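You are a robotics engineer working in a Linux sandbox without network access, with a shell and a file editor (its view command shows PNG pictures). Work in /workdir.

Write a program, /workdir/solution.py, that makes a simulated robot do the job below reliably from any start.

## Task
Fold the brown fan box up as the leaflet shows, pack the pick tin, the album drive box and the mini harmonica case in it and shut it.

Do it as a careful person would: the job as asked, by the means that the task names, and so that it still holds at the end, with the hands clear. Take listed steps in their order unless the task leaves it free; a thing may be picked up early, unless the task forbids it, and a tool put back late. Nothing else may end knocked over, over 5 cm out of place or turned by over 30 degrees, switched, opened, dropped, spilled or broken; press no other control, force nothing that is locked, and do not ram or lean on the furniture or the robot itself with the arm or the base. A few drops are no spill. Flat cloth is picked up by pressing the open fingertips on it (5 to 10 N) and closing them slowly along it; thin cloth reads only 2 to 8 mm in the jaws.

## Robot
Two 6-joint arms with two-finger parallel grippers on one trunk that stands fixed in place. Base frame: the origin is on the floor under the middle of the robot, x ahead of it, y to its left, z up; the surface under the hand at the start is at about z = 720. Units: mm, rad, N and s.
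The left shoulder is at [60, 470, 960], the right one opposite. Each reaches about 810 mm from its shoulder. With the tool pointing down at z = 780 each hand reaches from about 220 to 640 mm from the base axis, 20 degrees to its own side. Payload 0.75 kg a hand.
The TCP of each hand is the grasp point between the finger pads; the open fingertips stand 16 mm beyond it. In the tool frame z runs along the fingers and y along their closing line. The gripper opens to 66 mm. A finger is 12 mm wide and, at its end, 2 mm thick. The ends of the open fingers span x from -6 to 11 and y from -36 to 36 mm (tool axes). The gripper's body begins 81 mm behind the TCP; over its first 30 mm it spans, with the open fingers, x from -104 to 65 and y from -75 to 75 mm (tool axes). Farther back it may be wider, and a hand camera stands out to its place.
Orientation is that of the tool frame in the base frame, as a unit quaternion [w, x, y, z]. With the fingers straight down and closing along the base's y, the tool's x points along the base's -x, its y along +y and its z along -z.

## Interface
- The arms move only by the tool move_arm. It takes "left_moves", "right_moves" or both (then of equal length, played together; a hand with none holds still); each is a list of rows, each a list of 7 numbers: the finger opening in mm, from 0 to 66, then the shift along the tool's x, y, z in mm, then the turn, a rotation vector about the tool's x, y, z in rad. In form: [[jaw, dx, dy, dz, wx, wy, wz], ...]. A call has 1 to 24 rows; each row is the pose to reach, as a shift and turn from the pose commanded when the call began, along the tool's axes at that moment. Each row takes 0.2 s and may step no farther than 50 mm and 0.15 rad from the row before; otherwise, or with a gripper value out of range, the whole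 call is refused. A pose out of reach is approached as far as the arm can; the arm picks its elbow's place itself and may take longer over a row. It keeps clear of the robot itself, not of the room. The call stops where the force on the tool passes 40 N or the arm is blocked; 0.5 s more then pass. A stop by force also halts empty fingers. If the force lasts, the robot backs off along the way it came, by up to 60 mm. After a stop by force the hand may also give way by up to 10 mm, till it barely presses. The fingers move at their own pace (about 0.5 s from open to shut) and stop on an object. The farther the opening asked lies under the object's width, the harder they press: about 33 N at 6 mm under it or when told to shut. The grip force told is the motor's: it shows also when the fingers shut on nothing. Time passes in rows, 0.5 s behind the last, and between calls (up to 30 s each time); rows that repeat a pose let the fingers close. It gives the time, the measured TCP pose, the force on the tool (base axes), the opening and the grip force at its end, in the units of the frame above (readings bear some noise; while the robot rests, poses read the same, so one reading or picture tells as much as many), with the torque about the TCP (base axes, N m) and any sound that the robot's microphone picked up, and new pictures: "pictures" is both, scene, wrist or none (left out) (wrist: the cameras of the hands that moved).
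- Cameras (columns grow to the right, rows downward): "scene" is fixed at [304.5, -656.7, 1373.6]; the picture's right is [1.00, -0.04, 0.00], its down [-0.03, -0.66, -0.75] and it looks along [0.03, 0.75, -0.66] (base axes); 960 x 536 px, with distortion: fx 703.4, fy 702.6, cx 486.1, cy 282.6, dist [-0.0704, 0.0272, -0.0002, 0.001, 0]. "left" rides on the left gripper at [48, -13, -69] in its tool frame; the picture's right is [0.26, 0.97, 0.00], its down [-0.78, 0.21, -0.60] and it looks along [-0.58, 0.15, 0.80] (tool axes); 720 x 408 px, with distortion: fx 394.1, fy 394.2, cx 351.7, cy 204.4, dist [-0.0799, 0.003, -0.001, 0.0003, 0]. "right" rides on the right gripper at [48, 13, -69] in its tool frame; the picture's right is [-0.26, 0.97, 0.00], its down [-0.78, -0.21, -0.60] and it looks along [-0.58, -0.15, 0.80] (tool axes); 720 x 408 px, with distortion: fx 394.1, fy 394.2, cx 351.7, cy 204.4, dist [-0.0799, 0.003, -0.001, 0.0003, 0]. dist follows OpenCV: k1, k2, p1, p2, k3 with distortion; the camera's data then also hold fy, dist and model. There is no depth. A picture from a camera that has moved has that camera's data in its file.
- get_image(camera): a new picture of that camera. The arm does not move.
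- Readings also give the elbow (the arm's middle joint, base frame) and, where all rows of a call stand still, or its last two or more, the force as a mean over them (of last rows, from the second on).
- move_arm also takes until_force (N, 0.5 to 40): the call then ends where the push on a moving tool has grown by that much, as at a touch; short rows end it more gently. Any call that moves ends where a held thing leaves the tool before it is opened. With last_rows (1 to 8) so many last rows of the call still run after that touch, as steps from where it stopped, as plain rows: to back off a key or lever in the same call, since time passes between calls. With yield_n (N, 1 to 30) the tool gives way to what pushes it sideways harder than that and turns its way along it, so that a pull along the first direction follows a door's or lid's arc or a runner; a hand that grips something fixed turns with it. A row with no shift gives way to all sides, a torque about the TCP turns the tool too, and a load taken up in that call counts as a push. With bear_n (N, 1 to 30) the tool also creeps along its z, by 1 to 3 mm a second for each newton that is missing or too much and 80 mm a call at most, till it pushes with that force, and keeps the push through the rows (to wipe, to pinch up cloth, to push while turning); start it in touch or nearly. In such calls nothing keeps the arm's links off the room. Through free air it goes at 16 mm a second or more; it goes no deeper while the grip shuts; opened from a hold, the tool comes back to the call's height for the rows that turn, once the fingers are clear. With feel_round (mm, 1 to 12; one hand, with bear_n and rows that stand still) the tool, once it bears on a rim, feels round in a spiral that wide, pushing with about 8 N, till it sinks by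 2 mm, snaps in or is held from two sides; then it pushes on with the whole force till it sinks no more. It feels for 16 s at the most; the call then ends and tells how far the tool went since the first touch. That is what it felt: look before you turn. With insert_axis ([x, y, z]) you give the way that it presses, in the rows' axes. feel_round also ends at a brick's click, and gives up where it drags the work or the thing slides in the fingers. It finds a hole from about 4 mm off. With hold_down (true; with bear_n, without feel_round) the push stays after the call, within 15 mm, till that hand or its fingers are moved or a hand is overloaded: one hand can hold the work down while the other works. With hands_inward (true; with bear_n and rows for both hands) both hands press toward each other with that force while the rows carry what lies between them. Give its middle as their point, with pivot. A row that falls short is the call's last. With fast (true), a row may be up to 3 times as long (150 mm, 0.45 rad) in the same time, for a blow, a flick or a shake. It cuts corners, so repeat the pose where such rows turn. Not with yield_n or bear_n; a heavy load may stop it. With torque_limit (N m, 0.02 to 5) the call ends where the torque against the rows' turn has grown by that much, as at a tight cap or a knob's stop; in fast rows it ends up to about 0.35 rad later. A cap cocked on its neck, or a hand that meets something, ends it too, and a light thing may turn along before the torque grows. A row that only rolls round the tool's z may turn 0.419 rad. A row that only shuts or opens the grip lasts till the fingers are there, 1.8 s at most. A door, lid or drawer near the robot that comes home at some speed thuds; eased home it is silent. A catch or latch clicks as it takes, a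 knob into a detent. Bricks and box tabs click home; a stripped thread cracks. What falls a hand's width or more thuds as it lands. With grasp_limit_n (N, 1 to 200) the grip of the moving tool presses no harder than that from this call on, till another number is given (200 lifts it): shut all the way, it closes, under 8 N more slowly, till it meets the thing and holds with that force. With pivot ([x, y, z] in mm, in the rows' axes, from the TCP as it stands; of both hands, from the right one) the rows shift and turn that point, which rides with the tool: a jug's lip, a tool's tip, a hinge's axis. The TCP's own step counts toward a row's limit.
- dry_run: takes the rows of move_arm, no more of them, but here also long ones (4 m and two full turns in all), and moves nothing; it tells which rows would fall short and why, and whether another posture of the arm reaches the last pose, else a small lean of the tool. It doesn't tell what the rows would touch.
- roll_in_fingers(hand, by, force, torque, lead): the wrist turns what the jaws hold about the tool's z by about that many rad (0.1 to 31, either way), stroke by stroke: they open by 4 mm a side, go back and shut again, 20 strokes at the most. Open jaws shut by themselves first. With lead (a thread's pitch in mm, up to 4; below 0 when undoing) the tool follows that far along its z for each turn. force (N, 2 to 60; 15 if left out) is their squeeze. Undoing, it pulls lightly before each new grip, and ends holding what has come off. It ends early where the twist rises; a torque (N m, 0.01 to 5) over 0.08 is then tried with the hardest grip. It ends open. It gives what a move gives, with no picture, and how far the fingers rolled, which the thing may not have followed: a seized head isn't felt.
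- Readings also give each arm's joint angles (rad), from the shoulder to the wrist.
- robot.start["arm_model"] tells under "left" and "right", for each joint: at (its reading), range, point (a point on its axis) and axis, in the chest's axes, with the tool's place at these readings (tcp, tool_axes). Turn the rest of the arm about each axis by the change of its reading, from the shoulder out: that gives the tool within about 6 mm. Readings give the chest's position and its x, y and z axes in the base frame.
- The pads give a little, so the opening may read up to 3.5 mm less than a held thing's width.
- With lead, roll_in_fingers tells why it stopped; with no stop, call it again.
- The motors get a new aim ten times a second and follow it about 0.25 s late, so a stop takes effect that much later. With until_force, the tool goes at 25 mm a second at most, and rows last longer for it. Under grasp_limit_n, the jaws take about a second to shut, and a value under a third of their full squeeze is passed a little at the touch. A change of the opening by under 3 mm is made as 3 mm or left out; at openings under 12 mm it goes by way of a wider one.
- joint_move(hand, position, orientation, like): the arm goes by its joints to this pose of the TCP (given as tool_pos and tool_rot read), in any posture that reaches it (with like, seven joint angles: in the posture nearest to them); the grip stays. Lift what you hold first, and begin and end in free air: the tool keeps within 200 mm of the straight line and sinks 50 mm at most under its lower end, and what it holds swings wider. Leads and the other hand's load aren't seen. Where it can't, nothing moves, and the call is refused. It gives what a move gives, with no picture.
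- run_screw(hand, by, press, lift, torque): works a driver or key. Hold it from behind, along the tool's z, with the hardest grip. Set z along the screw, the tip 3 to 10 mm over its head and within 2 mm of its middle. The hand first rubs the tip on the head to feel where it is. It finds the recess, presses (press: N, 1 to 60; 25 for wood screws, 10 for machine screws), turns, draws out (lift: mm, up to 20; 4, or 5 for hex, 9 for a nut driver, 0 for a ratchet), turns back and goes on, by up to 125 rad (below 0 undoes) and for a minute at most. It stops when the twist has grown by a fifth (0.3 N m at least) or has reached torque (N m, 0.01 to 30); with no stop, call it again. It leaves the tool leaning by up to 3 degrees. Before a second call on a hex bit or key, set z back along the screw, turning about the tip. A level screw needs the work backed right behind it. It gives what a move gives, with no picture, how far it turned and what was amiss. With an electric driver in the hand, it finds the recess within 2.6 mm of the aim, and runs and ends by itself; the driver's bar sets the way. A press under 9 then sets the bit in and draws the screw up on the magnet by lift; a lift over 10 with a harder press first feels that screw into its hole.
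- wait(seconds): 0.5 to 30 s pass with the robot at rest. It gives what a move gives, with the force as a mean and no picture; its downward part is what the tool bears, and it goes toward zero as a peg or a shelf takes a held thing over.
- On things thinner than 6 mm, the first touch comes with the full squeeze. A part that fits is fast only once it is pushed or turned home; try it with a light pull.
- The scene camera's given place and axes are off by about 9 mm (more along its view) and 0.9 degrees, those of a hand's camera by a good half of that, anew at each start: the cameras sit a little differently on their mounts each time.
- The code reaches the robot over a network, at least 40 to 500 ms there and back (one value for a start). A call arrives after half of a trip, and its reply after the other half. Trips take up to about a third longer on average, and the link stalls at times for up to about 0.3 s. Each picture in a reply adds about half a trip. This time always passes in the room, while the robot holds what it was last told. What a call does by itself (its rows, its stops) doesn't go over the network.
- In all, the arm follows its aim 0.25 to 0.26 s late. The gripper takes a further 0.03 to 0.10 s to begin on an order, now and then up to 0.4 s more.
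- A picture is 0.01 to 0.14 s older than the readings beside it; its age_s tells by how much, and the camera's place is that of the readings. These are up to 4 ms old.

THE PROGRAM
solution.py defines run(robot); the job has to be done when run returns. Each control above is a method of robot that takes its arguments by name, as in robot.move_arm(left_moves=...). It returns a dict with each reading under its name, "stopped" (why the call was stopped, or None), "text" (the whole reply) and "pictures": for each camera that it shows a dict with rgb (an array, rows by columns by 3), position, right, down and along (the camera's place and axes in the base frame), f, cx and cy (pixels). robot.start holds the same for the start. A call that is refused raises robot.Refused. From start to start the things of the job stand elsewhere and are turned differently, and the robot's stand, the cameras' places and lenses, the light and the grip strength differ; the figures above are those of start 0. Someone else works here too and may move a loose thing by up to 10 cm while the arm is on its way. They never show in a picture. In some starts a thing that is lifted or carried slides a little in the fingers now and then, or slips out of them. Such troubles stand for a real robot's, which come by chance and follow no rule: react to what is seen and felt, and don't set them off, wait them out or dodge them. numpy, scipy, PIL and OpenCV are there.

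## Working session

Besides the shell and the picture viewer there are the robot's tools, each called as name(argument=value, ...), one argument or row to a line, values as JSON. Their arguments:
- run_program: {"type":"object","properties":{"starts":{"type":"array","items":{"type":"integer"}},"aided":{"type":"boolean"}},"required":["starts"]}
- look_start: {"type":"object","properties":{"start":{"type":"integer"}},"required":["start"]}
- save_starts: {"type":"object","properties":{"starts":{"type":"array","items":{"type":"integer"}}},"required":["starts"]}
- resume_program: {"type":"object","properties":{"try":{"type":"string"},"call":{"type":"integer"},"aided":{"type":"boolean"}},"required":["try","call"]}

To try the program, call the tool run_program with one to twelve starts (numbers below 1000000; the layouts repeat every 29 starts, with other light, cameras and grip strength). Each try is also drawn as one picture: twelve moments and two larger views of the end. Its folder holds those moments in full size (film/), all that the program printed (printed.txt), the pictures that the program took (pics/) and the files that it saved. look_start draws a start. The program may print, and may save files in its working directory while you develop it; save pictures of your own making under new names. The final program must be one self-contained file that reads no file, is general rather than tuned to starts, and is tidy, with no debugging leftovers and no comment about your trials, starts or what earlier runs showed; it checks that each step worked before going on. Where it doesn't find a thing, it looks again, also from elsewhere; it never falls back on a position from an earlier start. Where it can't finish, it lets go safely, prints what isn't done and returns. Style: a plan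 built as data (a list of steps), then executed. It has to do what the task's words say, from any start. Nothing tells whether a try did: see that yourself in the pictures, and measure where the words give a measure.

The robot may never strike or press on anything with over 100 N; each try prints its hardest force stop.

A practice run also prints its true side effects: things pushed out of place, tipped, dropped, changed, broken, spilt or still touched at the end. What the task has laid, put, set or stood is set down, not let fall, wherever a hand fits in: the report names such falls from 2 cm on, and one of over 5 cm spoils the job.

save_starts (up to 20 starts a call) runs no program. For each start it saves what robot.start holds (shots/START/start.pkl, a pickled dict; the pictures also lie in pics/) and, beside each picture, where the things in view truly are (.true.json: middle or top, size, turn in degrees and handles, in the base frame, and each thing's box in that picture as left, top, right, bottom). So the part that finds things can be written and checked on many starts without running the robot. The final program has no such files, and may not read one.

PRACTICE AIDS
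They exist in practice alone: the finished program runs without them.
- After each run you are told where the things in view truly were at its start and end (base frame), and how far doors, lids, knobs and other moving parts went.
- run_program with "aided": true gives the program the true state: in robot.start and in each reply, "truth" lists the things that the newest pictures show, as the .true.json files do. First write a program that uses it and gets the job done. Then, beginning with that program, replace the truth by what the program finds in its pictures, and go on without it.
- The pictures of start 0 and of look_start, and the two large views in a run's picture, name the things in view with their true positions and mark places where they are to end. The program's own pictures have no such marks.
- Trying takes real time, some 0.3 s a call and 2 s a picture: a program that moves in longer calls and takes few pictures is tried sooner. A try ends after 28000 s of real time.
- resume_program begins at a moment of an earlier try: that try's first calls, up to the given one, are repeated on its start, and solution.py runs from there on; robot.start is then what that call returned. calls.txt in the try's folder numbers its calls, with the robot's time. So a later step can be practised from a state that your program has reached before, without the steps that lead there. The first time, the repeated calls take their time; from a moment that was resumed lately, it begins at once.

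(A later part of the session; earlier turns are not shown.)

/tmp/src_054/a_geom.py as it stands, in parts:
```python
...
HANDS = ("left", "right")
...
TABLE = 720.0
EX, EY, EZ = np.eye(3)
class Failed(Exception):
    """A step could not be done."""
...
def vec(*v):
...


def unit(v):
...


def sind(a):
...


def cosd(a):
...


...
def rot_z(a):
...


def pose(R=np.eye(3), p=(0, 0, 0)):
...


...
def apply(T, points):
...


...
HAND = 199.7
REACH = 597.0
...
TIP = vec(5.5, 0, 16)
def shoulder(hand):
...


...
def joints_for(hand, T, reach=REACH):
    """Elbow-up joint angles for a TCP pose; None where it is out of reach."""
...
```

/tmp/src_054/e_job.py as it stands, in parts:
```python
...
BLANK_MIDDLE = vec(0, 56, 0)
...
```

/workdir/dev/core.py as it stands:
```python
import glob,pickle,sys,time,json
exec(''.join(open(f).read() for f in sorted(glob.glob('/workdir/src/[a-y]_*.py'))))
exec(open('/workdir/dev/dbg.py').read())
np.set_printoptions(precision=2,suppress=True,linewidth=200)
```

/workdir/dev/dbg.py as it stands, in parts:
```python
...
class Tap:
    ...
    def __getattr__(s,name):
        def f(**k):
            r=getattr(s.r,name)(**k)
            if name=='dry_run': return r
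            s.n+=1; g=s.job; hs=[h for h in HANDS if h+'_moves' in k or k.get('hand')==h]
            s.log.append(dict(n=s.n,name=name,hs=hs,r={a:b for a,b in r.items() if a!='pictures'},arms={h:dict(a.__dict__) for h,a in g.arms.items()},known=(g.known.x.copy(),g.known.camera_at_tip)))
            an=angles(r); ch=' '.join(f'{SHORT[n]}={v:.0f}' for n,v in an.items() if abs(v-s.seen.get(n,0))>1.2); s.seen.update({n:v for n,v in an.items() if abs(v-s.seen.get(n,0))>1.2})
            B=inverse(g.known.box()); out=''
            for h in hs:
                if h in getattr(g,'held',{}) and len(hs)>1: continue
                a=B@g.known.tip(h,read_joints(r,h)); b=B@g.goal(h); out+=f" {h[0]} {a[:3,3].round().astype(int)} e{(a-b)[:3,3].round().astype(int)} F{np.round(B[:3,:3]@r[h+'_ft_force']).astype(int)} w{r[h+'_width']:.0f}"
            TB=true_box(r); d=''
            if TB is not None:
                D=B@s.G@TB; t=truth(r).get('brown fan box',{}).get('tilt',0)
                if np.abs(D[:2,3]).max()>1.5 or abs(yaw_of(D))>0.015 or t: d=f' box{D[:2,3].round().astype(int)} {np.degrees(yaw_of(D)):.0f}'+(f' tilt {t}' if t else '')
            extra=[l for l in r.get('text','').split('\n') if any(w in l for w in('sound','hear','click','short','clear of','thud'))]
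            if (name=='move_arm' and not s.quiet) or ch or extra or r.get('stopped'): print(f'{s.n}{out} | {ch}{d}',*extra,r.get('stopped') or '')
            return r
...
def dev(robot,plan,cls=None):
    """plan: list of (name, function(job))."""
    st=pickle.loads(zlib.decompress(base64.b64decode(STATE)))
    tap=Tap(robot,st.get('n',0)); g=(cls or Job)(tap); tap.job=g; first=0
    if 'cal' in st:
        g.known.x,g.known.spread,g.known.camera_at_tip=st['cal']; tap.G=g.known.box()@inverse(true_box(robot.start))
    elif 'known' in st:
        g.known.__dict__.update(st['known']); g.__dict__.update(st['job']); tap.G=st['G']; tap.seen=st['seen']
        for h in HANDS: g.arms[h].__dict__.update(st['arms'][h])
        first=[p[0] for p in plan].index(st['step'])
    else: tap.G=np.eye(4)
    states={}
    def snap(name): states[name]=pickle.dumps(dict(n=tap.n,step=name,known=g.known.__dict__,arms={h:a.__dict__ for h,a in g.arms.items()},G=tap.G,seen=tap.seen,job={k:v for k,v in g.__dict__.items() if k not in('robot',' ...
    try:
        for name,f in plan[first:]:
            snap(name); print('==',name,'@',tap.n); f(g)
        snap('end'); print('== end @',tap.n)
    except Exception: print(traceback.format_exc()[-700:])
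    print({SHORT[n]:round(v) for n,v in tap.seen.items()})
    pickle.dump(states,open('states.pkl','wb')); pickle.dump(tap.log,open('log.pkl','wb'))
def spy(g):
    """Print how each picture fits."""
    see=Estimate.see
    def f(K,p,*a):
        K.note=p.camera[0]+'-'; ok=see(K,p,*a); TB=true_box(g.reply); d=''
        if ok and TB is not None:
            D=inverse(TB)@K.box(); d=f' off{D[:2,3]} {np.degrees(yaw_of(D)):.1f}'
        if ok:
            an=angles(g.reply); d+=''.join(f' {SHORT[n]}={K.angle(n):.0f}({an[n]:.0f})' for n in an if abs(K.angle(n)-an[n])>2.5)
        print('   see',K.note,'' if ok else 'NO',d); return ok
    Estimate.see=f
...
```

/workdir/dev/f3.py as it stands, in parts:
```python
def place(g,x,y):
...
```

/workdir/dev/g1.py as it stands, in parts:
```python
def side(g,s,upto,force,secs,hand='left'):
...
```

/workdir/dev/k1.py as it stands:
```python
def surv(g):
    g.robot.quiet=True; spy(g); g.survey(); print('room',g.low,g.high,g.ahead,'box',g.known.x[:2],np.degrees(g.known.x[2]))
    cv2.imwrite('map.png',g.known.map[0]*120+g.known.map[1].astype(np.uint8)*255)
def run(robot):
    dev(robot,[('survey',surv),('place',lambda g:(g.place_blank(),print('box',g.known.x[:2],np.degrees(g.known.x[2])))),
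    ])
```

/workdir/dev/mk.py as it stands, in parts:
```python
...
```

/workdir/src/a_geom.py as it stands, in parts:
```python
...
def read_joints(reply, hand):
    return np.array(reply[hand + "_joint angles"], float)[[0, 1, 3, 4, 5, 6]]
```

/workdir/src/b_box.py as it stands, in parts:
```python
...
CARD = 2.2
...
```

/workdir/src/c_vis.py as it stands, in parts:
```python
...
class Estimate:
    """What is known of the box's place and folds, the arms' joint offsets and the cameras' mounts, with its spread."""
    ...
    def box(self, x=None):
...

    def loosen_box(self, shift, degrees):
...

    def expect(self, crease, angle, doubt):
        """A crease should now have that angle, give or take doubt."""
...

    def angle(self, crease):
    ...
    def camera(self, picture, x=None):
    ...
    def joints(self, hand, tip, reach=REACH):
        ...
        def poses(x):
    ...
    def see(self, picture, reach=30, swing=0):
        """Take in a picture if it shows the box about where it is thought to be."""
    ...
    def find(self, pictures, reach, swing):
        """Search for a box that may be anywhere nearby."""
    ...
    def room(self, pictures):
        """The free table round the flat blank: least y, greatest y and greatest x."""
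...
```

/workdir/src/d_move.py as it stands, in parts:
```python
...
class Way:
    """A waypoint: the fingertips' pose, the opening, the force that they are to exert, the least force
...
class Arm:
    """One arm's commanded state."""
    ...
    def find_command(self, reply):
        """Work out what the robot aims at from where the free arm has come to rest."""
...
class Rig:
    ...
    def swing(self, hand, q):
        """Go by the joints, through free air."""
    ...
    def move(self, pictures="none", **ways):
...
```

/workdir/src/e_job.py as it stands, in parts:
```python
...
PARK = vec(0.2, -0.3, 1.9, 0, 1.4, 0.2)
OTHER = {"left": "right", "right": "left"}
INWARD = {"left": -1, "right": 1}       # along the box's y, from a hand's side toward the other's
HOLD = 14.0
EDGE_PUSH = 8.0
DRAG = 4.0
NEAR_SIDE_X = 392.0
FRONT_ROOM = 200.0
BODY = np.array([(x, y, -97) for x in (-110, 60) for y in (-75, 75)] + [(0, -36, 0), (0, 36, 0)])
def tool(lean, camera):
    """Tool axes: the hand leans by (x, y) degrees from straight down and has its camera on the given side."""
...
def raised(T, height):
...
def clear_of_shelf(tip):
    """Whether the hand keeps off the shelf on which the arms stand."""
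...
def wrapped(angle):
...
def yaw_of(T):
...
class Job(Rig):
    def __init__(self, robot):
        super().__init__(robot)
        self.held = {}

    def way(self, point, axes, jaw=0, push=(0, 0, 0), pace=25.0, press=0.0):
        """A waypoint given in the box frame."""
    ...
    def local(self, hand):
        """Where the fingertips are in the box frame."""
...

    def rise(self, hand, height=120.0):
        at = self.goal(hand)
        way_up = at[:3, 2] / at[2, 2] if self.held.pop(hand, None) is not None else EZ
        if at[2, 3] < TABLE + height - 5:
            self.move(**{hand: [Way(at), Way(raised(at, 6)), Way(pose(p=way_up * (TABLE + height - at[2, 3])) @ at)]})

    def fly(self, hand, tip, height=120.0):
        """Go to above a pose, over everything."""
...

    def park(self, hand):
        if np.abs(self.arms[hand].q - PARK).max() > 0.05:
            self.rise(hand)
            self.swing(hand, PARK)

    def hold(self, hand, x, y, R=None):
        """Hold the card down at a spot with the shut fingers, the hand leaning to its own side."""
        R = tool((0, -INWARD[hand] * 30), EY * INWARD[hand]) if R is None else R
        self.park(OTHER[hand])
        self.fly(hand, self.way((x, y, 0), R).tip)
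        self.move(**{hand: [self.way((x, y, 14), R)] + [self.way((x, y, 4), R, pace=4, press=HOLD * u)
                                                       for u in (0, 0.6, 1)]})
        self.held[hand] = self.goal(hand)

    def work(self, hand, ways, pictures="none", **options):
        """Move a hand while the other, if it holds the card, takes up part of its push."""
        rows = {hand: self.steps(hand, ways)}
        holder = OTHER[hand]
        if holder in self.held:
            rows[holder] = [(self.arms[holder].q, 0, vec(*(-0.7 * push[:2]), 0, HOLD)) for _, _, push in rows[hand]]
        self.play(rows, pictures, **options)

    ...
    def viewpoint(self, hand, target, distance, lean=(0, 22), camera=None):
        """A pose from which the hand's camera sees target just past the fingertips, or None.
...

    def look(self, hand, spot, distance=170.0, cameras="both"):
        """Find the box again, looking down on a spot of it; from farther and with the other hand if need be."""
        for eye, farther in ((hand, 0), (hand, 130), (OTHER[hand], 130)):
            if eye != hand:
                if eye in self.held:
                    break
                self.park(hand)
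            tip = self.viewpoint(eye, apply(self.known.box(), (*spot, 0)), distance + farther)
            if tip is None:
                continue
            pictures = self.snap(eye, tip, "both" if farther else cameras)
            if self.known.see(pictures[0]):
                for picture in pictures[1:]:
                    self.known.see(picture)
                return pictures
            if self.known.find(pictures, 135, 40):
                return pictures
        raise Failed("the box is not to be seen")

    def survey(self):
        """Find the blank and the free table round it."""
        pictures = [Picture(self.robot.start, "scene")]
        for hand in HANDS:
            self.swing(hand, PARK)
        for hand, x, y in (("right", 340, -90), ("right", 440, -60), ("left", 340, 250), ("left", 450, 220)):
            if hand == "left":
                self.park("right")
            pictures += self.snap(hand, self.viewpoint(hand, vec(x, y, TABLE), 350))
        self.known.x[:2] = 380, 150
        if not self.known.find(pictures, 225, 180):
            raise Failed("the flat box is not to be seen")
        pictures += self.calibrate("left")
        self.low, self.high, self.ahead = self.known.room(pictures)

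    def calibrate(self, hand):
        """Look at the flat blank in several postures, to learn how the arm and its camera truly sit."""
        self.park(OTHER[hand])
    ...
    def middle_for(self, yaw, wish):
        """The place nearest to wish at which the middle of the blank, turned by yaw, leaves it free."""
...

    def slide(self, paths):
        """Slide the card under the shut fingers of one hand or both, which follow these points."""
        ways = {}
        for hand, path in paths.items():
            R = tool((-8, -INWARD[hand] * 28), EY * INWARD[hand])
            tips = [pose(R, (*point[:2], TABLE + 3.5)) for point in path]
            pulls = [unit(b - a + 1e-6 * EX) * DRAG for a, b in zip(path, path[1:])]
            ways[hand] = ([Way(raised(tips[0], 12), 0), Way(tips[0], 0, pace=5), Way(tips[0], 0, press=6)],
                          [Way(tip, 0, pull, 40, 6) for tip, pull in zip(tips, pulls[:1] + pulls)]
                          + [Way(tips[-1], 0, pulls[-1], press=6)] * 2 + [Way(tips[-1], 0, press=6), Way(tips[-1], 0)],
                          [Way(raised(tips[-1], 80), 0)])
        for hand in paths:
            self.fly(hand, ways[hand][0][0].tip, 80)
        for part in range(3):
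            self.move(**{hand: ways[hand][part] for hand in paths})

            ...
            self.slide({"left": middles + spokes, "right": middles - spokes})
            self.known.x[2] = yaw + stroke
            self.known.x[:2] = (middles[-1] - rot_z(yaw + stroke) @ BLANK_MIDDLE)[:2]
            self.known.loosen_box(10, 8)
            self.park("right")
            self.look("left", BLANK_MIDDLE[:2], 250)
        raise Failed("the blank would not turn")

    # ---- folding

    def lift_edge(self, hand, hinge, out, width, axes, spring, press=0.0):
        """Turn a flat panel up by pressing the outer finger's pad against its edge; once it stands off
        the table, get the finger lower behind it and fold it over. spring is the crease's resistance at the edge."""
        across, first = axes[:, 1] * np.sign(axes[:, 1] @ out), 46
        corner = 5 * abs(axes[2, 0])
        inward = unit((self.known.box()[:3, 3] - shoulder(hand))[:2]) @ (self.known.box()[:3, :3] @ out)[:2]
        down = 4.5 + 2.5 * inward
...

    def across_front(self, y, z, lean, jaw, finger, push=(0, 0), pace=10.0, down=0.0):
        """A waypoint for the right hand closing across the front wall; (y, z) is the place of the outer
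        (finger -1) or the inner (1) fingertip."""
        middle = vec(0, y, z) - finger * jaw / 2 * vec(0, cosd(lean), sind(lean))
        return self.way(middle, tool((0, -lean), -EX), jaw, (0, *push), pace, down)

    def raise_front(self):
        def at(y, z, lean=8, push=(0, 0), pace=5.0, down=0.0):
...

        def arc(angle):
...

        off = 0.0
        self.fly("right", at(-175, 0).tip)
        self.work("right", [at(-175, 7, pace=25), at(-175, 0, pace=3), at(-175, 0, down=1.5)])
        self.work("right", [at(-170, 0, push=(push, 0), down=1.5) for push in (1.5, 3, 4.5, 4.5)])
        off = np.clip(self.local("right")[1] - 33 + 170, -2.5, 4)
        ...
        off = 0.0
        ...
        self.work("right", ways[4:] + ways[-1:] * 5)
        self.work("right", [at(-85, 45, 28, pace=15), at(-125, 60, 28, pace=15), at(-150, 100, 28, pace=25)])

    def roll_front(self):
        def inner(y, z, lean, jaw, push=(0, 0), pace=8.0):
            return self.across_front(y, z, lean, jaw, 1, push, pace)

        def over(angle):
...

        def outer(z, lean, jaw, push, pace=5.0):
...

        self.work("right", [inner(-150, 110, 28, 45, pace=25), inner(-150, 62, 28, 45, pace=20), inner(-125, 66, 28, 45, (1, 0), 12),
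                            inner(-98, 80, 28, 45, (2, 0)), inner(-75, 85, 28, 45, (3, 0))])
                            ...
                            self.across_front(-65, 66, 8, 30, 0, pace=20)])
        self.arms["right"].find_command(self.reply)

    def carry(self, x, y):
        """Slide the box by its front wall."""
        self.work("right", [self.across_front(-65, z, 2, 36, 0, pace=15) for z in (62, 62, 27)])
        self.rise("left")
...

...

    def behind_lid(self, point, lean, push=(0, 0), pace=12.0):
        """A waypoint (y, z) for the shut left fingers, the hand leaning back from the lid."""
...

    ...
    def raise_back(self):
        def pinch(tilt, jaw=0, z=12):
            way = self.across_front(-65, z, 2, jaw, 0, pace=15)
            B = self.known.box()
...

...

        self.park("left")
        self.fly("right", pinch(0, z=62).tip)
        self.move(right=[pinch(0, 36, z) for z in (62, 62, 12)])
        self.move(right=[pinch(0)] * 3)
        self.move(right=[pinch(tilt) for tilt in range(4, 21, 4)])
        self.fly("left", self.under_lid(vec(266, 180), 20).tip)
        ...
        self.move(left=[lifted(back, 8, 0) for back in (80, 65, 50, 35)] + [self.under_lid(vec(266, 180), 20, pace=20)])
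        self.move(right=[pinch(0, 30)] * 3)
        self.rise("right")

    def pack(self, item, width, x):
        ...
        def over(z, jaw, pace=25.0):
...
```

View /tmp/m.png

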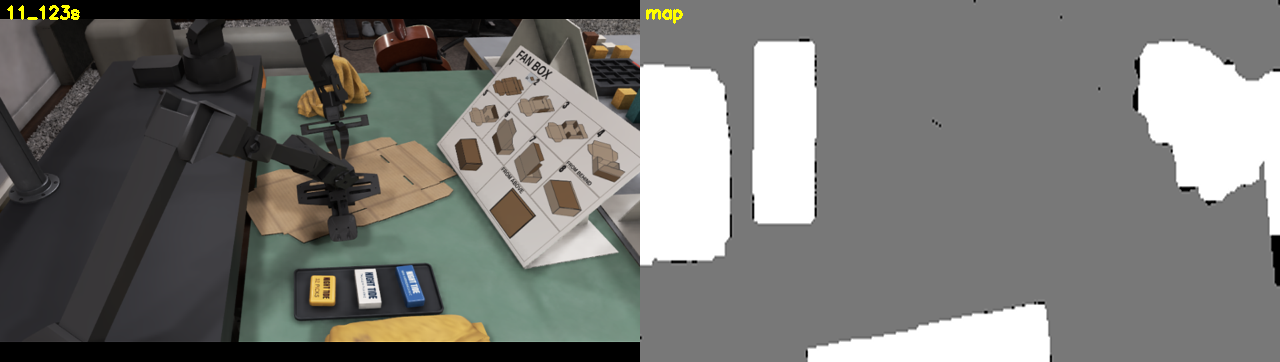

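```bash
cd /workdir; python3 - <<'EOF'
s=open('src/e_job.py').read()
a=s.index('    def slide(self'); b=s.index('    # ---- folding')
s=s[:a]+'''    def pressing(self, hand, path):
        """Poses of the shut fingers on the card at these points, as upright as the reach allows; or None."""
        for lean in (10, 18, 26, 34):
            R = tool((-8, -INWARD[hand] * lean), EY * INWARD[hand])
            tips = [pose(R, (*point[:2], TABLE + CARD + 5.5 * sind(lean))) for point in path]
            if all(self.known.joints(hand, tip, REACH - 12) is not None and clear_of_shelf(tip) for tip in tips):
                return tips
        return None

    def slide(self, **paths):
        """Slide the card under the shut fingers of one hand or both, which go through these poses."""
        ways = {}
        for hand, tips in paths.items():
            pulls = [unit((b - a)[:3, 3] + 1e-6 * EX) * DRAG for a, b in zip(tips, tips[1:])]
            ways[hand] = ([Way(raised(tips[0], 12), 0), Way(tips[0], 0, pace=5), Way(tips[0], 0, press=5)],
                          [Way(tip, 0, pull, 40, 5) for tip, pull in zip(tips, pulls[:1] + pulls)]
                          + [Way(tips[-1], 0, pulls[-1], press=5)] * 2 + [Way(tips[-1], 0, press=5), Way(tips[-1], 0)],
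                          [Way(raised(tips[-1], 80), 0)])
        for hand in paths:
            self.fly(hand, ways[hand][0][0].tip, 80)
        for part in range(3):
            self.move(**{hand: ways[hand][part] for hand in paths})

    def shove(self, hand, spot, shift):
        """Slide the card by a spot of it."""
        first = apply(self.known.box(), spot)
        tips = self.pressing(hand, np.linspace(first, first + (*shift, 0), 2 + int(np.linalg.norm(shift) / 10)))
        if tips is None:
            raise Failed(f"the {hand} hand cannot reach the box")
        self.park(OTHER[hand])
        self.slide(**{hand: tips})
        self.known.x[:2] += shift
        self.known.loosen_box(8, 5)

    def plan_stroke(self, stroke, wish):
        """The blank's poses as it turns by stroke and nears wish, and the best paths of two fingertips on it."""
        yaw, middle = self.known.x[2], apply(self.known.box(), BLANK_MIDDLE)
        goal = self.middle_for(yaw + stroke, wish)
        u = np.linspace(0, 1, 2 + int((abs(stroke) * 150 + np.linalg.norm(goal - middle)) / 11))
        middles = np.array([self.middle_for(yaw + stroke * v, middle + (goal - middle) * v) for v in u])
        middles += np.outer(np.clip(1 - 3 * u, 0, 1), middle - middles[0])
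        boxes = [pose(rot_z(yaw + stroke * v), place) @ pose(p=-BLANK_MIDDLE) for v, place in zip(u, middles)]
        paths = [np.array([apply(B, spot) for B in boxes]) for spot in TURNING_SPOTS]
        pairs = [((left - right)[:, 1].min(), i, k) for i, left in enumerate(paths) for k, right in enumerate(paths)]
        tips = {hand: [self.pressing(hand, path) for path in paths] for hand in HANDS}
        for apart, i, k in sorted(pairs, reverse=True):
            if apart > 150 and tips["left"][i] and tips["right"][k]:
                return boxes[-1], tips["left"][i], tips["right"][k]
        return None

    def place_blank(self):
        """Turn the blank, under two fingertips, till its lid points to the left."""
        wish = vec(NEAR_SIDE_X, self.low + FRONT_ROOM + BLANK_MIDDLE[1])
        shift = (self.middle_for(self.known.x[2], wish) - apply(self.known.box(), BLANK_MIDDLE))[:2]
        if np.linalg.norm(shift) > 40:
            self.shove("left", BLANK_MIDDLE, shift)
            self.look("left", BLANK_MIDDLE[:2], 250)
        self.calibrate("right")
        for _ in range(10):
            yaw = wrapped(self.known.x[2])
            off = apply(self.known.box(), BLANK_MIDDLE) - self.middle_for(0, wish)
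            if abs(yaw) < np.radians(3) and np.abs(off).max() < 7:
                return
            for most in np.radians((70, 55, 40, 25)):
                plan = self.plan_stroke(np.clip(-yaw, -most, most), wish)
                if plan:
                    break
            else:
                raise Failed("the hands cannot turn the blank where it lies")
            self.park("right")
            self.slide(left=plan[1], right=plan[2])
            self.known.x[:3] = *plan[0][:2, 3], yaw_of(plan[0])
            self.known.loosen_box(10, 8)
            self.park("right")
            self.look("left", BLANK_MIDDLE[:2], 250)
        raise Failed("the blank would not turn")

'''+s[b:]
s=s.replace("DRAG = 4.0\n","DRAG = 3.0\nTURNING_SPOTS = [vec(s * x, y, 0) for x, y in ((111, -93), (110, 0), (111, 92), (100, 195), (45, -146)) for s in (1, -1)]\n")
open('src/e_job.py','w').write(s)
EOF
python3 dev/mk.py k1.py 055 place; sed -i "s/('place',lambda g:(g.place_blank()/('place',lambda g:(spy(g),setattr(g.robot,'quiet',True),g.place_blank()/" dev/k1.py; sed -i 's/    see=Estimate.see$/    if hasattr(Estimate,"spied"): return\n    see=Estimate.see; Estimate.spied=True/' dev/dbg.py; python3 dev/mk.py k1.py 055 place
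```

```text
resume 055_start0 call 29
resume 055_start0 call 29
```

resume_program(
  try="055_start0",
  call=29,
  aided=true,
)

```text
start 0: the program ran to its end; ended at 179 s after 64 calls; force stops 0; side effects: none; picture: runs/056_start0/film.png
truly, at the start (base frame, mm): brown fan box middle [345.0, 195.0, 721.0], turned 152.0 degrees; pick tin middle [312.0, -200.0, 732.0], turned -94.0 degrees; brown fan box inside top [344.0, 193.0, 723.0], turned 152.0 degrees; album drive box middle [386.0, -200.0, 733.0], turned -90.0 degrees; mini harmonica case middle [456.0, -200.0, 734.0], turned -86.0 degrees; merchandise tray middle [384.0, -200.0, 725.0], turned -90.0 degrees; folded tour t-shirt middle [431.0, -391.0, 772.0], turned -90.0 degrees; folded tour t-shirt middle [427.0, -389.0, 751.0], turned -89.0 degrees; brown fan box back wall middle [301.0, 113.0, 721.0], turned to -0.0 degrees (shut 90.0, open 0.0); brown fan box left lid wing middle [346.0, -15.0, 721.0], turned to 0.0 degrees (shut 90.0, open 0.0); folded tour t-shirt middle [427.0, -395.0, 730.0], turned -91.0 degrees; brown fan box right back ear middle [204.0, 166.0, 721.0], turned to 0.0 degrees (shut 90.0, open 0.0); brown fan box left back ear middle [398.0, 61.0, 721.0], turned to 0.0 degrees (shut 90.0, open 0.0); brown fan box right side middle [248.0, 247.0, 721.0], turned to 0.0 degrees (shut 90.0, open 0.0); brown fan box left side middle [443.0, 143.0, 721.0], turned to -0.0 degrees (shut 90.0, open 0.0); brown fan box lid middle [259.0, 35.0, 721.0], turned to -0.0 degrees (shut 90.0, open 0.0)
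truly, at the end (base frame, mm): brown fan box middle [404.0, 54.0, 722.0], turned 1.0 degrees; pick tin middle [312.0, -200.0, 732.0], turned -94.0 degrees; brown fan box inside top [404.0, 55.0, 723.0], turned 1.0 degrees; album drive box middle [386.0, -200.0, 733.0], turned -90.0 degrees; mini harmonica case middle [456.0, -200.0, 734.0], turned -86.0 degrees; brown fan box back wall middle [403.0, 147.0, 721.0], turned to -0.0 degrees (shut 90.0, open 0.0); brown fan box right side middle [515.0, 55.0, 722.0], turned to 0.1 degrees (shut 90.0, open 0.0); brown fan box right back ear middle [513.0, 148.0, 722.0], turned to 0.1 degrees (shut 90.0, open 0.0); brown fan box left side middle [294.0, 52.0, 722.0], turned to 0.1 degrees (shut 90.0, open 0.0); brown fan box left back ear middle [292.0, 145.0, 722.0], turned to 0.3 degrees (shut 90.0, open 0.0); brown fan box front wall middle [405.0, -40.0, 722.0], turned to 0.0 degrees (shut 90.0, open 0.0); brown fan box lid middle [402.0, 235.0, 721.0], turned to 0.0 degrees (shut 90.0, open 0.0); folded tour t-shirt middle [431.0, -391.0, 772.0], turned -90.0 degrees; brown fan box wall top middle [406.0, -67.0, 722.0], turned to -0.1 degrees (shut 90.0, open 0.0); brown fan box right front ear middle [516.0, -40.0, 722.0], turned to 0.2 degrees (shut 90.0, open 0.0); brown fan box right lid wing middle [502.0, 239.0, 722.0], turned to 0.0 degrees (shut 90.0, open 0.0)
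truly, parts that move: brown fan box back wall turns from 90 (shut) to 0 (open) degrees: -0 at the start, -0 to 0.1 on the way, -0 at the end; brown fan box left lid wing turns from 90 (shut) to 0 (open) degrees: 0 at the start, 0 to 0.3 on the way, 0.3 at the end; brown fan box right back ear turns from 90 (shut) to 0 (open) degrees: 0 at the start, 0 to 0.3 on the way, 0.1 at the end; brown fan box left back ear turns from 90 (shut) to 0 (open) degrees: 0 at the start, -0.1 to 0.3 on the way, 0.3 at the end; brown fan box right side turns from 90 (shut) to 0 (open) degrees: 0 at the start, -0.1 to 0.3 on the way, 0.1 at the end; brown fan box left side turns from 90 (shut) to 0 (open) degrees: -0 at the start, -0.1 to 0.2 on the way, 0.1 at the end; brown fan box lid turns from 90 (shut) to 0 (open) degrees: -0 at the start, -0.1 to -0 on the way, 0 at the end; brown fan box lid flap turns from 90 (shut) to 0 (open) degrees: 0 at the start, 0 to 0.1 on the way, 0.1 at the end
== place @ 29
   see l205/0/2   off[4.2 6.1] 0.3
   see s204/0/5   off[4.5 3.6] 0.6
   see r128/0/2   off[4.4 3.4] 0.6
   see r147/1/11   off[4.8 4.7] 0.3
   see r209/0/4   off[4.5 5.4] 0.5
   see r115/0/3   off[4.4 5.5] 0.5
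   see l168/0/4   off[-1.2  8.6] 0.2
   see s153/0/4   off[-1.7  6.5] 0.1
   see l208/0/2   off[-5.5  3.8] 0.1
   see s189/0/4   off[-6.5  1.4] -0.0
   see l242/0/2   off[-5.3  1. ] 0.3
   see s205/1/3   off[-6.2 -0.9] 0.4
   see l248/0/2   off[-5.6 -0.2] 0.1
   see s215/0/2   off[-6.3 -1.9] 0.2
box [397.9  51.6] 1.091462316332204
== end @ 93
{}
```

```bash
cd /workdir; python3 - <<'EOF'
s=open('src/e_job.py').read()
a=s.index('    def look(self'); b=s.index('    def survey')
s=s[:a]+'''    def look(self, hand, spot, distance=170.0, cameras="wrist"):
        """Find the box again, looking down on a spot of it; from farther and with the other hand if need be."""
        self.known.loosen_box(4, 2)
        for eye, farther in ((hand, 0), (hand, 130), (OTHER[hand], 130)):
            if OTHER[eye] not in self.held or eye != hand:
                self.park(OTHER[eye])
            tip = self.viewpoint(eye, apply(self.known.box(), (*spot, 0)), distance + farther)
            if tip is None:
                continue
            pictures = self.snap(eye, tip, "both" if farther else cameras)
            if self.known.see(pictures[0]):
                for picture in pictures[1:]:
                    self.known.see(picture)
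                return pictures
            if self.known.find(pictures, 135, 40):
                return pictures
        raise Failed("the box is not to be seen")

'''+s[b:]
a=s.index('    def hold(self'); b=s.index('    def work(')
s=s[:a]+'''    def slant(self, hand, point, axes, least):
        """The least lean at which the hand reaches a point of the box; axes gives the tool's axes for a lean."""
        for lean in range(least, 46, 2):
            if self.known.joints(hand, self.way(point, axes(lean)).tip, REACH - 8) is not None:
                return lean
        raise Failed(f"the {hand} hand cannot reach the box where it lies")

    def hold(self, hand, y, camera=None):
        """Hold the card down at a spot on its middle line with the shut fingers, the hand leaning to its own side."""
        def axes(lean):
            return tool((0, -INWARD[hand] * lean), EY * INWARD[hand]) if camera is None else tool((-5, -lean), camera)

        if hand in self.held and np.linalg.norm(self.local(hand) - (0, y, 4)) < 14:
            return
        R = axes(self.slant(hand, (0, y, 0), axes, 30))
        self.park(OTHER[hand])
        self.fly(hand, self.way((0, y, 0), R).tip)
        self.move(**{hand: [self.way((0, y, 14), R)] + [self.way((0, y, 4), R, pace=4, press=HOLD * u) for u in (0, 0.6, 1)]})
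        self.held.add(hand)

'''+s[b:]
s=s.replace("self.held = {}","self.held, self.packed = set(), []")
s=s.replace('''at[:3, 2] / at[2, 2] if self.held.pop(hand, None) is not None else EZ
''','''at[:3, 2] / at[2, 2] if hand in self.held else EZ
        self.held.discard(hand)
''')
s=s.replace('''            self.park("right")
            self.look("left", BLANK_MIDDLE[:2], 250)
        raise''','''            self.look("left", BLANK_MIDDLE[:2], 250, "both")
        raise''')
a=s.index('    # ---- folding'); b=s.index('    def across_front')
s=s[:a]+'''    # ---- folding

    def bring(self, x, y, locked=False):
        """Have the box lie square with its floor's middle at a place."""
        for _ in range(4):
            shift = (x, y) - self.known.x[:2]
            if np.abs(shift).max() < 14 and abs(wrapped(self.known.x[2])) < np.radians(6 if locked else 180):
                return
            hand = "left" if self.known.x[1] > -20 else "right"
            if locked:
                self.carry(x, y)
            else:
                self.shove(hand, vec(0, 15, 0), shift)
            self.look(hand, (0, 20), 230)
        raise Failed("the box would not slide")

    def ready(self, hand, holder_y, spot, camera=None):
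        """Have the other hand hold the card, and know where it lies under this one."""
        if OTHER[hand] not in self.held or abs(self.local(OTHER[hand])[1] - holder_y) > 14:
            self.hold(OTHER[hand], holder_y, camera)
            self.look(hand, spot)

    def check(self, hand, spot, crease, hoped, least, most=180):
        """Look at a crease that has just been worked."""
        self.known.expect(crease, hoped, 15)
        self.look(hand, spot)
        if not least <= self.known.angle(crease) <= most:
            raise Failed(f"the {crease} stands at {self.known.angle(crease):.0f} degrees")

    def lift_edge(self, hand, crease, hinge, out, width, axes, spring, press=0.0):
        """Turn a flat panel up by pressing the outer finger's pad against its edge; once it stands off
        the table, get the finger lower behind it and fold it over. spring is the crease's resistance at the edge."""
        across, first = axes[:, 1] * np.sign(axes[:, 1] @ out), 46
        corner = 5 * abs(axes[2, 0])
        inward = unit((self.known.box()[:3, 3] - shoulder(hand))[:2]) @ (self.known.box()[:3, :3] @ out)[:2]
        down = 4.5 + 2.5 * inward

        def at(x, z, push=(0, 0, 0), down=0.0, pace=5.0):
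            return self.way(hinge + out * x + EZ * (z + corner) - across * 33, axes, 66, push, pace, down)

        def arc(angle, push, bend, below=0.0, radius=width, pace=8.0):
            spoke = out * cosd(angle) + EZ * sind(angle)
            ahead = EZ * cosd(angle) - out * sind(angle)
            return at(radius * cosd(angle), radius * sind(angle) - below, ahead * bend - spoke * push, pace=pace)

        self.fly(hand, at(width + 4, 0).tip)
        for _ in range(4 if self.known.angle(crease) < 9 else 0):
            self.work(hand, [at(width + 4, 7, pace=25), at(width + 4, 0, pace=3), at(width + 4, 0, down=down)])
            self.work(hand, [at(width, 0, -out * EDGE_PUSH * u, down) for u in (0.25, 0.5, 0.7, 0.7)])
            hinge = hinge + out * np.clip((self.local(hand) + across * 33 - hinge) @ out - width, -2, 4)
            self.work(hand, [at(width, 0, -out * EDGE_PUSH * u, down) for u in (0.85, 1, 1)] + [at(width, 0, -out * EDGE_PUSH, 1)]
                      + [arc(a, EDGE_PUSH, min(spring, a / 16)) for a in (2.5, 5, 8, 11, 14, 18, 23, *range(28, first + 1, 6))])
            caught = (self.local(hand) + across * 33 - hinge) @ out > width * cosd(first) - 14
            self.work(hand, [arc(first, 0, 0), arc(first - 15, 0, 0, radius=width + 12, pace=15), at(width + 8, 12, pace=15)])
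            if caught:
                break
        self.work(hand, [at(width + 8, 12, pace=25), at(width + 6, 2), *[at(width + 6, 2)] * 2])
        self.work(hand, [at(width - 2, 2, -out * 5 * u) for u in (0.4, 0.8, 1)]
                  + [arc(a, 5, min(spring, a / 16), 9) for a in (18, 24, 30, 36, 42, 48)]
                  + [arc(48 + 42 * u, 5 * (1 - u), spring, 9 + 3 * u) for u in np.arange(1, 7) / 6])
        if press:
            reach = width - 13
            firm = spring * width / reach
            self.work(hand, [arc(a, 0, firm, -2, reach) for a in range(100, 141, 10)])
            end = -reach * cosd(25), reach * sind(25) + 2
            self.work(hand, [at(*end, -out * 1.5 - EZ * force, pace=8) for force in np.linspace(firm, press, 5)]
                      + [at(*end, -EZ * press)] * 26)
            self.work(hand, [arc(a, 0, 0, 0, reach + (160 - a) * 0.25, 15) for a in (145, 125, 105, 85, 65)])
        self.rise(hand)

    def lift_sideways(self, hand, crease, hinge, width, spring, press):
        s, e = np.sign(hinge[0]), -INWARD[hand]

        def axes(lean):
            return tool((7 * s + 2, lean * e), -EY * e)

        lean = self.slant(hand, hinge + EX * s * (width - 21), axes, 22)
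        self.lift_edge(hand, crease, hinge, EX * s, width, axes(lean), spring, press)

    def fold_side(self, mark):
        s = int(mark + "1")
        self.bring(NEAR_SIDE_X if s < 0 else WORK_X, self.flat_y)
        hand = "left" if self.flat_y > 0 else "right"
        e = -INWARD[hand]
        self.ready(hand, -35 * e, (0, 70 * e))
        self.lift_sideways(hand, "side" + mark, vec(86.5 * s, 12 * e, 0), 48, 3.3, 13)
        self.check(hand, (0, 70 * e), "side" + mark, 93, 86)

    def fold_ear(self, end, mark):
        """Sweep an ear round with the outer finger, whose touching face is kept upright."""
        hand = "left" if end == "back" else "right"
        s, e, crease, upto = int(mark + "1"), -INWARD[hand], f"{end} ear{mark}", 150

        def at(x, y, z, jaw, lean=3, push=(0, 0), pace=10):
            R = tool((lean * s, slant * e), -EY * e)
            across = R[:, 1] * np.sign(R[0, 1] * s)
            return self.way(vec(x * s, y * e, z) - across * jaw / 2, R, jaw, (push[0] * s, push[1] * e, 0), pace)

        def swept(angle, radius=38.0, bend=1.0):
            ahead = -vec(cosd(angle), sind(angle))
            x, y = vec(88, 66) + radius * vec(-sind(angle), cosd(angle)) + (0, 5 * sind(angle))
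            return at(x, y, 11, np.interp(angle, (60, 105), (44, 24)), np.interp(angle, (60, 105, 150), (3, -13, -17)), ahead * bend * 1.2)

        self.bring(WORK_X, self.flat_y)
        self.ready(hand, -35 if end == "back" else 20, (0, 70 * e))
        slant = self.slant(hand, vec(96 * s, 66 * e, 10), lambda lean: tool((3 * s, lean * e), -EY * e), 20)
        ways = [at(128, 72, 62, 60, pace=25), at(128, 72, 11, 60, pace=12), at(118, 92, 11, 56, push=(-0.8, 0.5)), at(104, 102, 11, 50, push=(-1, 0))]
        self.fly(hand, ways[0].tip)
        self.work(hand, ways + [swept(angle) for angle in range(0, 61, 15)])
        self.work(hand, [swept(angle) for angle in range(75, upto + 1, 15)] + [swept(upto)] * 12)
        self.work(hand, [swept(angle, bend=0) for angle in range(upto - 20, 50, -20)])
        if end == "front":
            self.work(hand, [at(55, 92, 62, 44, pace=20), at(104, 44, 62, 56, pace=25), at(104, 44, 35, 56, pace=15),
                             at(86.5, 44, 35, 56, push=(-1.5, 0), pace=6), at(86.5, 44, 35, 56, push=(-1.5, 0))])
            self.work(hand, [at(100, 44, 35, 56)])
        self.rise(hand)
        self.known.expect("side" + mark, self.known.angle("side" + mark), 3)
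        self.check(hand, (0, 70 * e), crease, 90, 60)

'''+s[b:]
s=s.replace('''        off = 0.0
        self.fly("right", at(-175, 0).tip)''','''        off = 0.0
        self.bring(WORK_X, self.flat_y)
        self.ready("right", 20, (0, -70))
        self.fly("right", at(-175, 0).tip)''')
s=s.replace('''at(-150, 100, 28, pace=25)])
''','''at(-150, 100, 28, pace=25)])
        self.known.expect("top", 12, 8)
        self.known.expect("inner", 3, 5)
        self.check("right", (0, -70), "front", 45, 25)
''')
s=s.replace('''        self.work("right", [inner(-150, 110, 28, 45, pace=25)''','''        self.bring(WORK_X, self.lid_y)
        self.ready("right", 20, (0, -70))
        self.fly("right", inner(-150, 110, 28, 45).tip)
        self.work("right", [inner(-150, 110, 28, 45, pace=25)''')
s=s.replace('''        self.arms["right"].find_command(self.reply)
''','''        self.arms["right"].find_command(self.reply)
        self.known.expect("front", 90, 2)
        self.known.expect("top", 84, 3)
        self.check("right", (0, -70), "inner", 96, 60)
''')
a=s.index('    def carry(self'); b=s.index('    def behind_lid')
s=s[:a]+'''    def pinch_front(self, z):
        self.park("left")
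        self.fly("right", self.across_front(-65, z, 2, 36, 0).tip)
        self.move(right=[self.across_front(-65, height, 2, 36, 0, pace=15) for height in (62, 62, z)])
        self.move(right=[self.across_front(-65, z, 2, 0, 0)] * 3)

    def let_go_front(self, z):
        self.move(right=[self.across_front(-65, z, 2, 30, 0)] * 3)
        self.rise("right")

    def carry(self, x, y):
        """Slide the box by its front wall."""
        self.pinch_front(27)
        self.known.x[:3] = x, y, 0
        self.move(right=[self.across_front(-65, 28, 2, 0, 0)] + [self.across_front(-65, 27, 2, 0, 0)] * 2)
        self.let_go_front(27)

    def crease_wing(self, mark):
        self.bring(WORK_X + 6, self.lid_y, True)
        self.ready("left", 145, (0, 225), -EX)
        self.lift_sideways("left", "wing" + mark, vec(82 * int(mark + "1"), 198, 0), 40.5, 3.5, 10)
        self.check("left", (0, 225), "wing" + mark, 97, 86)

    def crease_flap(self):
        self.ready("left", 145, (0, 225), -EX)
        self.lift_edge("left", "flap", vec(0, 245.4, 0), EY, 39.6, tool((0, 12), -EX), 4.3)
        self.check("left", (0, 225), "flap", 49, 35)

'''+s[b:]
a=s.index('        self.park("left")\n        self.fly("right", pinch(0, z=62).tip)'); b=s.index('        self.move(right=[pinch(tilt) for tilt in range(4, 21, 4)])')
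s=s[:a]+'        self.bring(WORK_X + 6, self.lid_y, True)\n        self.pinch_front(12)\n'+s[b:]
s=s.replace('''        self.move(right=[pinch(0, 30)] * 3)
        self.rise("right")
''','''        self.let_go_front(12)
        self.known.expect("lid", 10, 8)
        self.known.expect("flap", self.known.angle("flap"), 6)
        self.check("right", (0, 0), "back", 42, 25)
''')
s=s.replace("        self.low, self.high, self.ahead = self.known.room(pictures)\n","""        self.low, self.high, self.ahead = self.known.room(pictures)
        self.flat_y = self.low + FRONT_ROOM
        self.lid_y = max(self.low + 98, min(self.high - 400, -20))
""")
s=s.replace("self.low + FRONT_ROOM + BLANK_MIDDLE[1]","self.flat_y + BLANK_MIDDLE[1]")
s=s.replace("NEAR_SIDE_X = 392.0\n","NEAR_SIDE_X, WORK_X = 392.0, 368.0\n")
open('src/e_job.py','w').write(s)

s=open('dev/dbg.py').read()
s=s.replace("        K.note=p.camera[0]+'-'; ok=see","        KEPT.append(dict(x=K.x.copy(),spread=K.spread.copy(),tips=dict(K.camera_at_tip),pic={k:v for k,v in vars(p).items() if k not in('smooth','signs')},truth=g.reply.get('truth'),n=g.robot.n))\n        K.note=p.camera[0]+'-'; ok=see")
s=s.replace("def spy(","KEPT=[]\ndef spy(")
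s=s.replace("pickle.dump(states,open('states.pkl','wb'));","pickle.dump(states,open('states.pkl','wb')); pickle.dump(KEPT,open('kept.pkl','wb'));")
s=s.replace("    states={}\n","    states={}; spy(g); tap.quiet=True\n")
s=s.replace("D=B@s.G@TB;","D=B@TB;")
s=s.replace("if np.abs(D[:2,3]).max()>1.5 or abs(yaw_of(D))>0.015 or t:","if np.abs(D[:2,3]).max()>9 or abs(yaw_of(D))>0.03 or t:")
open('dev/dbg.py','w').write(s)
EOF
cat > dev/k2.py <<'EOF'
STEPS=[('survey',lambda g:(g.survey(),print('room',g.low,g.high,g.ahead))),('place',Job.place_blank),
 ('s-',lambda g:g.fold_side('-')),('s+',lambda g:g.fold_side('+')),
 ('be-',lambda g:g.fold_ear('back','-')),('be+',lambda g:g.fold_ear('back','+')),
 ('fe-',lambda g:g.fold_ear('front','-')),('fe+',lambda g:g.fold_ear('front','+')),
 ('front',Job.raise_front),('roll',Job.roll_front),('w+',lambda g:g.crease_wing('+')),('w-',lambda g:g.crease_wing('-')),
 ('flap',Job.crease_flap),('back',Job.raise_back)]
def run(robot): dev(robot,STEPS)
EOF
cat > dev/dry.py <<'EOF'
from core import *
exec(open('k2.py').read())
class Fake:
    Refused=KeyError
    def __init__(s):
        s.start={h+'_joint angles':np.insert(PARK,2,0) for h in HANDS}; s.g=None
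    def rep(s,**k):
        return dict({h+'_joint angles':np.insert(a.q,2,0) for h,a in s.g.arms.items()},stopped=None,text='click, click',**{h+'_width':8 for h in HANDS})
    move_arm=joint_move=rep
BB=np.array([(x,y,z) for x in(-110,60) for y in(-75,75) for z in(-97,-127)]+[(0,-36,0),(0,36,0)])
def test(low,gap):
    r=Fake(); g=Job(r); r.g=g; g.low,g.high,g.ahead=low,low+gap,600
    g.flat_y=low+FRONT_ROOM; g.lid_y=max(low+98,min(g.high-400,-20)); g.known.x[:3]=392,g.flat_y,0
    def look(hand,spot,distance=170,cameras=''):
        if OTHER[hand] not in g.held: g.park(OTHER[hand])
        tip=g.viewpoint(hand,apply(g.known.box(),(*spot,0)),distance); g.fly(hand,tip,tip[2,3]-TABLE)
    g.look=look; stat={}
    cf=Arm.command_for
    def spyc(a,q,push):
        T=cf(a,q,push); P=apply(g.known.tip(a.name,q),BB); lowp=P[P[:,2]<838]
        st=stat.setdefault(name,[999,0]); st[0]=min(st[0],lowp[:,0].min(initial=999)); st[1]=max(st[1],np.linalg.norm(T[:3,3]-T[:3,2]*HAND-shoulder(a.name))); return T
    Arm.command_for=spyc; out=''
    for name,f in STEPS[2:]:
        try: f(g)
        except Failed as e: out+=f' [{name}: {e}]'
    Arm.command_for=cf
    print(low,gap,out,' '.join(f'{n}:'+('x%.0f'%a if a<190 else '')+('r%.0f'%b if b>592 else '') for n,(a,b) in stat.items() if a<190 or b>592))
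for low in(-300,-260,-210,-195,-150,-110,-70):
    for gap in(500,560): test(low,gap)
EOF
cd dev; python3 dry.py
```

```text
-300 500  [roll: the left hand cannot reach the box where it lies] w-:x187 back:r593
-300 560  w-:x187
-260 500  w-:x187
-260 560  w-:x187
-210 500  [roll: the left hand cannot reach [368. -95. 948.]] w-:x187
-210 560  w-:x187
-195 500  [roll: the left hand cannot reach [368. -80. 948.]] w-:x187
-195 560  w-:x187
-150 500  w-:x187
-150 560  w-:x187
-110 500  [fe+: the right hand cannot reach [440.  46. 888.]] fe+:r593 w-:x187
-110 560  [fe+: the right hand cannot reach [440.  46. 888.]] fe+:r593 w-:x187
-70 500  [w+: the right hand cannot reach the box where it lies] [w-: the right hand cannot reach the box where it lies] [flap: the right hand cannot reach the box where it lies] 
-70 560  [w+: the right hand cannot reach the box where it lies] [w-: the right hand cannot reach the box where it lies] [flap: the right hand cannot reach the box where it lies] 
```

```bash
cd /workdir/dev; cat > /tmp/t.py <<'EOF'
import sys; sys.path.insert(0,'/workdir/dev')
from core import *
K=Estimate()
for x,y in((374,173),(374,160),(360,173)):
  for lean in(30,36,40,44,50):
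    for lx in(-5,-15):
        T=pose(tool((lx,-lean),-EX),(x,y,720))@pose(p=-TIP); d=np.linalg.norm(T[:3,3]-T[:3,2]*HAND-shoulder('right'))
        print(x,y,lean,lx,round(d),joints_for('right',T,700) if d<600 else '',end=' | ')
    print()
EOF
python3 /tmp/t.py
```

```text
374 173 30 -5 617  | 374 173 30 -15 604  | 
374 173 36 -5 603  | 374 173 36 -15 590 None | 
374 173 40 -5 594 None | 374 173 40 -15 582 None | 
374 173 44 -5 587 None | 374 173 44 -15 575 None | 
374 173 50 -5 577 None | 374 173 50 -15 566 [1.04 1.2  0.93 0.99 0.29 0.25] | 
374 160 30 -5 606  | 374 160 30 -15 593 None | 
374 160 36 -5 592 None | 374 160 36 -15 579 [1.07 1.2  0.8  0.18 0.5  1.01] | 
374 160 40 -5 583 None | 374 160 40 -15 571 [1.06 1.17 0.88 0.35 0.4  0.86] | 
374 160 44 -5 576 None | 374 160 44 -15 564 [1.05 1.16 0.95 0.6  0.32 0.62] | 
374 160 50 -5 566 [0.99 1.2  0.92 1.08 0.44 0.14] | 374 160 50 -15 555 [1.03 1.15 1.02 1.16 0.27 0.07] | 
360 173 30 -5 611  | 360 173 30 -15 598 None | 
360 173 36 -5 596 None | 360 173 36 -15 584 None | 
360 173 40 -5 587 None | 360 173 40 -15 575 [1.09 1.19 0.83 0.28 0.41 0.95] | 
360 173 44 -5 579 None | 360 173 44 -15 568 [1.08 1.18 0.91 0.51 0.32 0.73] | 
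360 173 50 -5 570 None | 360 173 50 -15 559 [1.06 1.17 0.99 1.07 0.25 0.18] | 
```

```bash
cd /workdir; python3 - <<'EOF'
s=open('src/e_job.py').read()
a=s.index('    def rise(self'); b=s.index('    def park(self')
s=s[:a]+'''    def within_reach(self, hand, tip):
        """A pose in free air, drawn toward the shoulder as far as the reach asks for."""
        back = unit((shoulder(hand) - tip[:3, 3]) * (1, 1, 0))
        for shift in range(0, 80, 6):
            if self.known.joints(hand, pose(p=back * shift) @ tip, REACH - 3) is not None:
                return pose(p=back * shift) @ tip
        raise Failed(f"the {hand} hand cannot get to {np.round(tip[:3, 3])}")

    def rise(self, hand, height=120.0):
        """Lift a hand clear; one that holds the card goes back along its fingers."""
        at = self.goal(hand)
        way_up = at[:3, 2] / at[2, 2] if hand in self.held else EZ
        self.held.discard(hand)
        now = at[2, 3] - TABLE
        if now < height - 5:
            stages = [pose(p=way_up * (z - now)) @ at for z in (now + 6, 62, height) if z > now]
            self.move(**{hand: [Way(at)] + [Way(self.within_reach(hand, stage)) for stage in stages]})

    def fly(self, hand, tip, height=120.0):
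        """Go to above a pose, over everything."""
        self.rise(hand, min(height, 120))
        self.swing(hand, self.known.joints(hand, self.within_reach(hand, raised(tip, max(0, TABLE + height - tip[2, 3])))))

'''+s[b:]
s=s.replace("else tool((-5, -lean), camera)","else tool((40 - 1.5 * lean, -lean), camera)")
s=s.replace("self.lid_y = max(self.low + 98, min(self.high - 400, -20))","self.roll_y = min(self.flat_y, max(self.low + 98, 20))\n        self.lid_y = max(self.low + 80, min(self.high - 400, -20))")
s=s.replace("self.bring(WORK_X, self.lid_y)\n","self.bring(WORK_X, self.roll_y)\n")
s=s.replace("np.abs(shift).max() < 14 and","np.abs(shift).max() < (9 if locked else 14) and")
s=s.replace("self.across_front(-65, height, 2, 36, 0, pace=15)","self.across_front(-65, height, 2, 32, 0, pace=15)").replace("self.pinch_front(12)","self.pinch_front(14)").replace("self.let_go_front(12)","self.let_go_front(14)").replace("def pinch(tilt, jaw=0, z=12):\n            way = self.across_front(-65, z, 2, jaw, 0, pace=15)","def pinch(tilt):\n            way = self.across_front(-65, 14, 2, 0, 0, pace=15)")
open('src/e_job.py','w').write(s)
s=open('dev/dry.py').read()
s=s.replace("g.lid_y=max(low+98,min(g.high-400,-20));","g.roll_y=min(g.flat_y,max(low+98,20)); g.lid_y=max(low+80,min(g.high-400,-20));")
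open('dev/dry.py','w').write(s)
EOF
cd dev; python3 dry.py; cd ..; python3 dev/mk.py k2.py
```

```text
-300 500  back:r596
-300 560  
-260 500  
-260 560  
-210 500  
-210 560  
-195 500  
-195 560  
-150 500  
-150 560  
-110 500  fe+:r593
-110 560  fe+:r593
-70 500  
-70 560  
```

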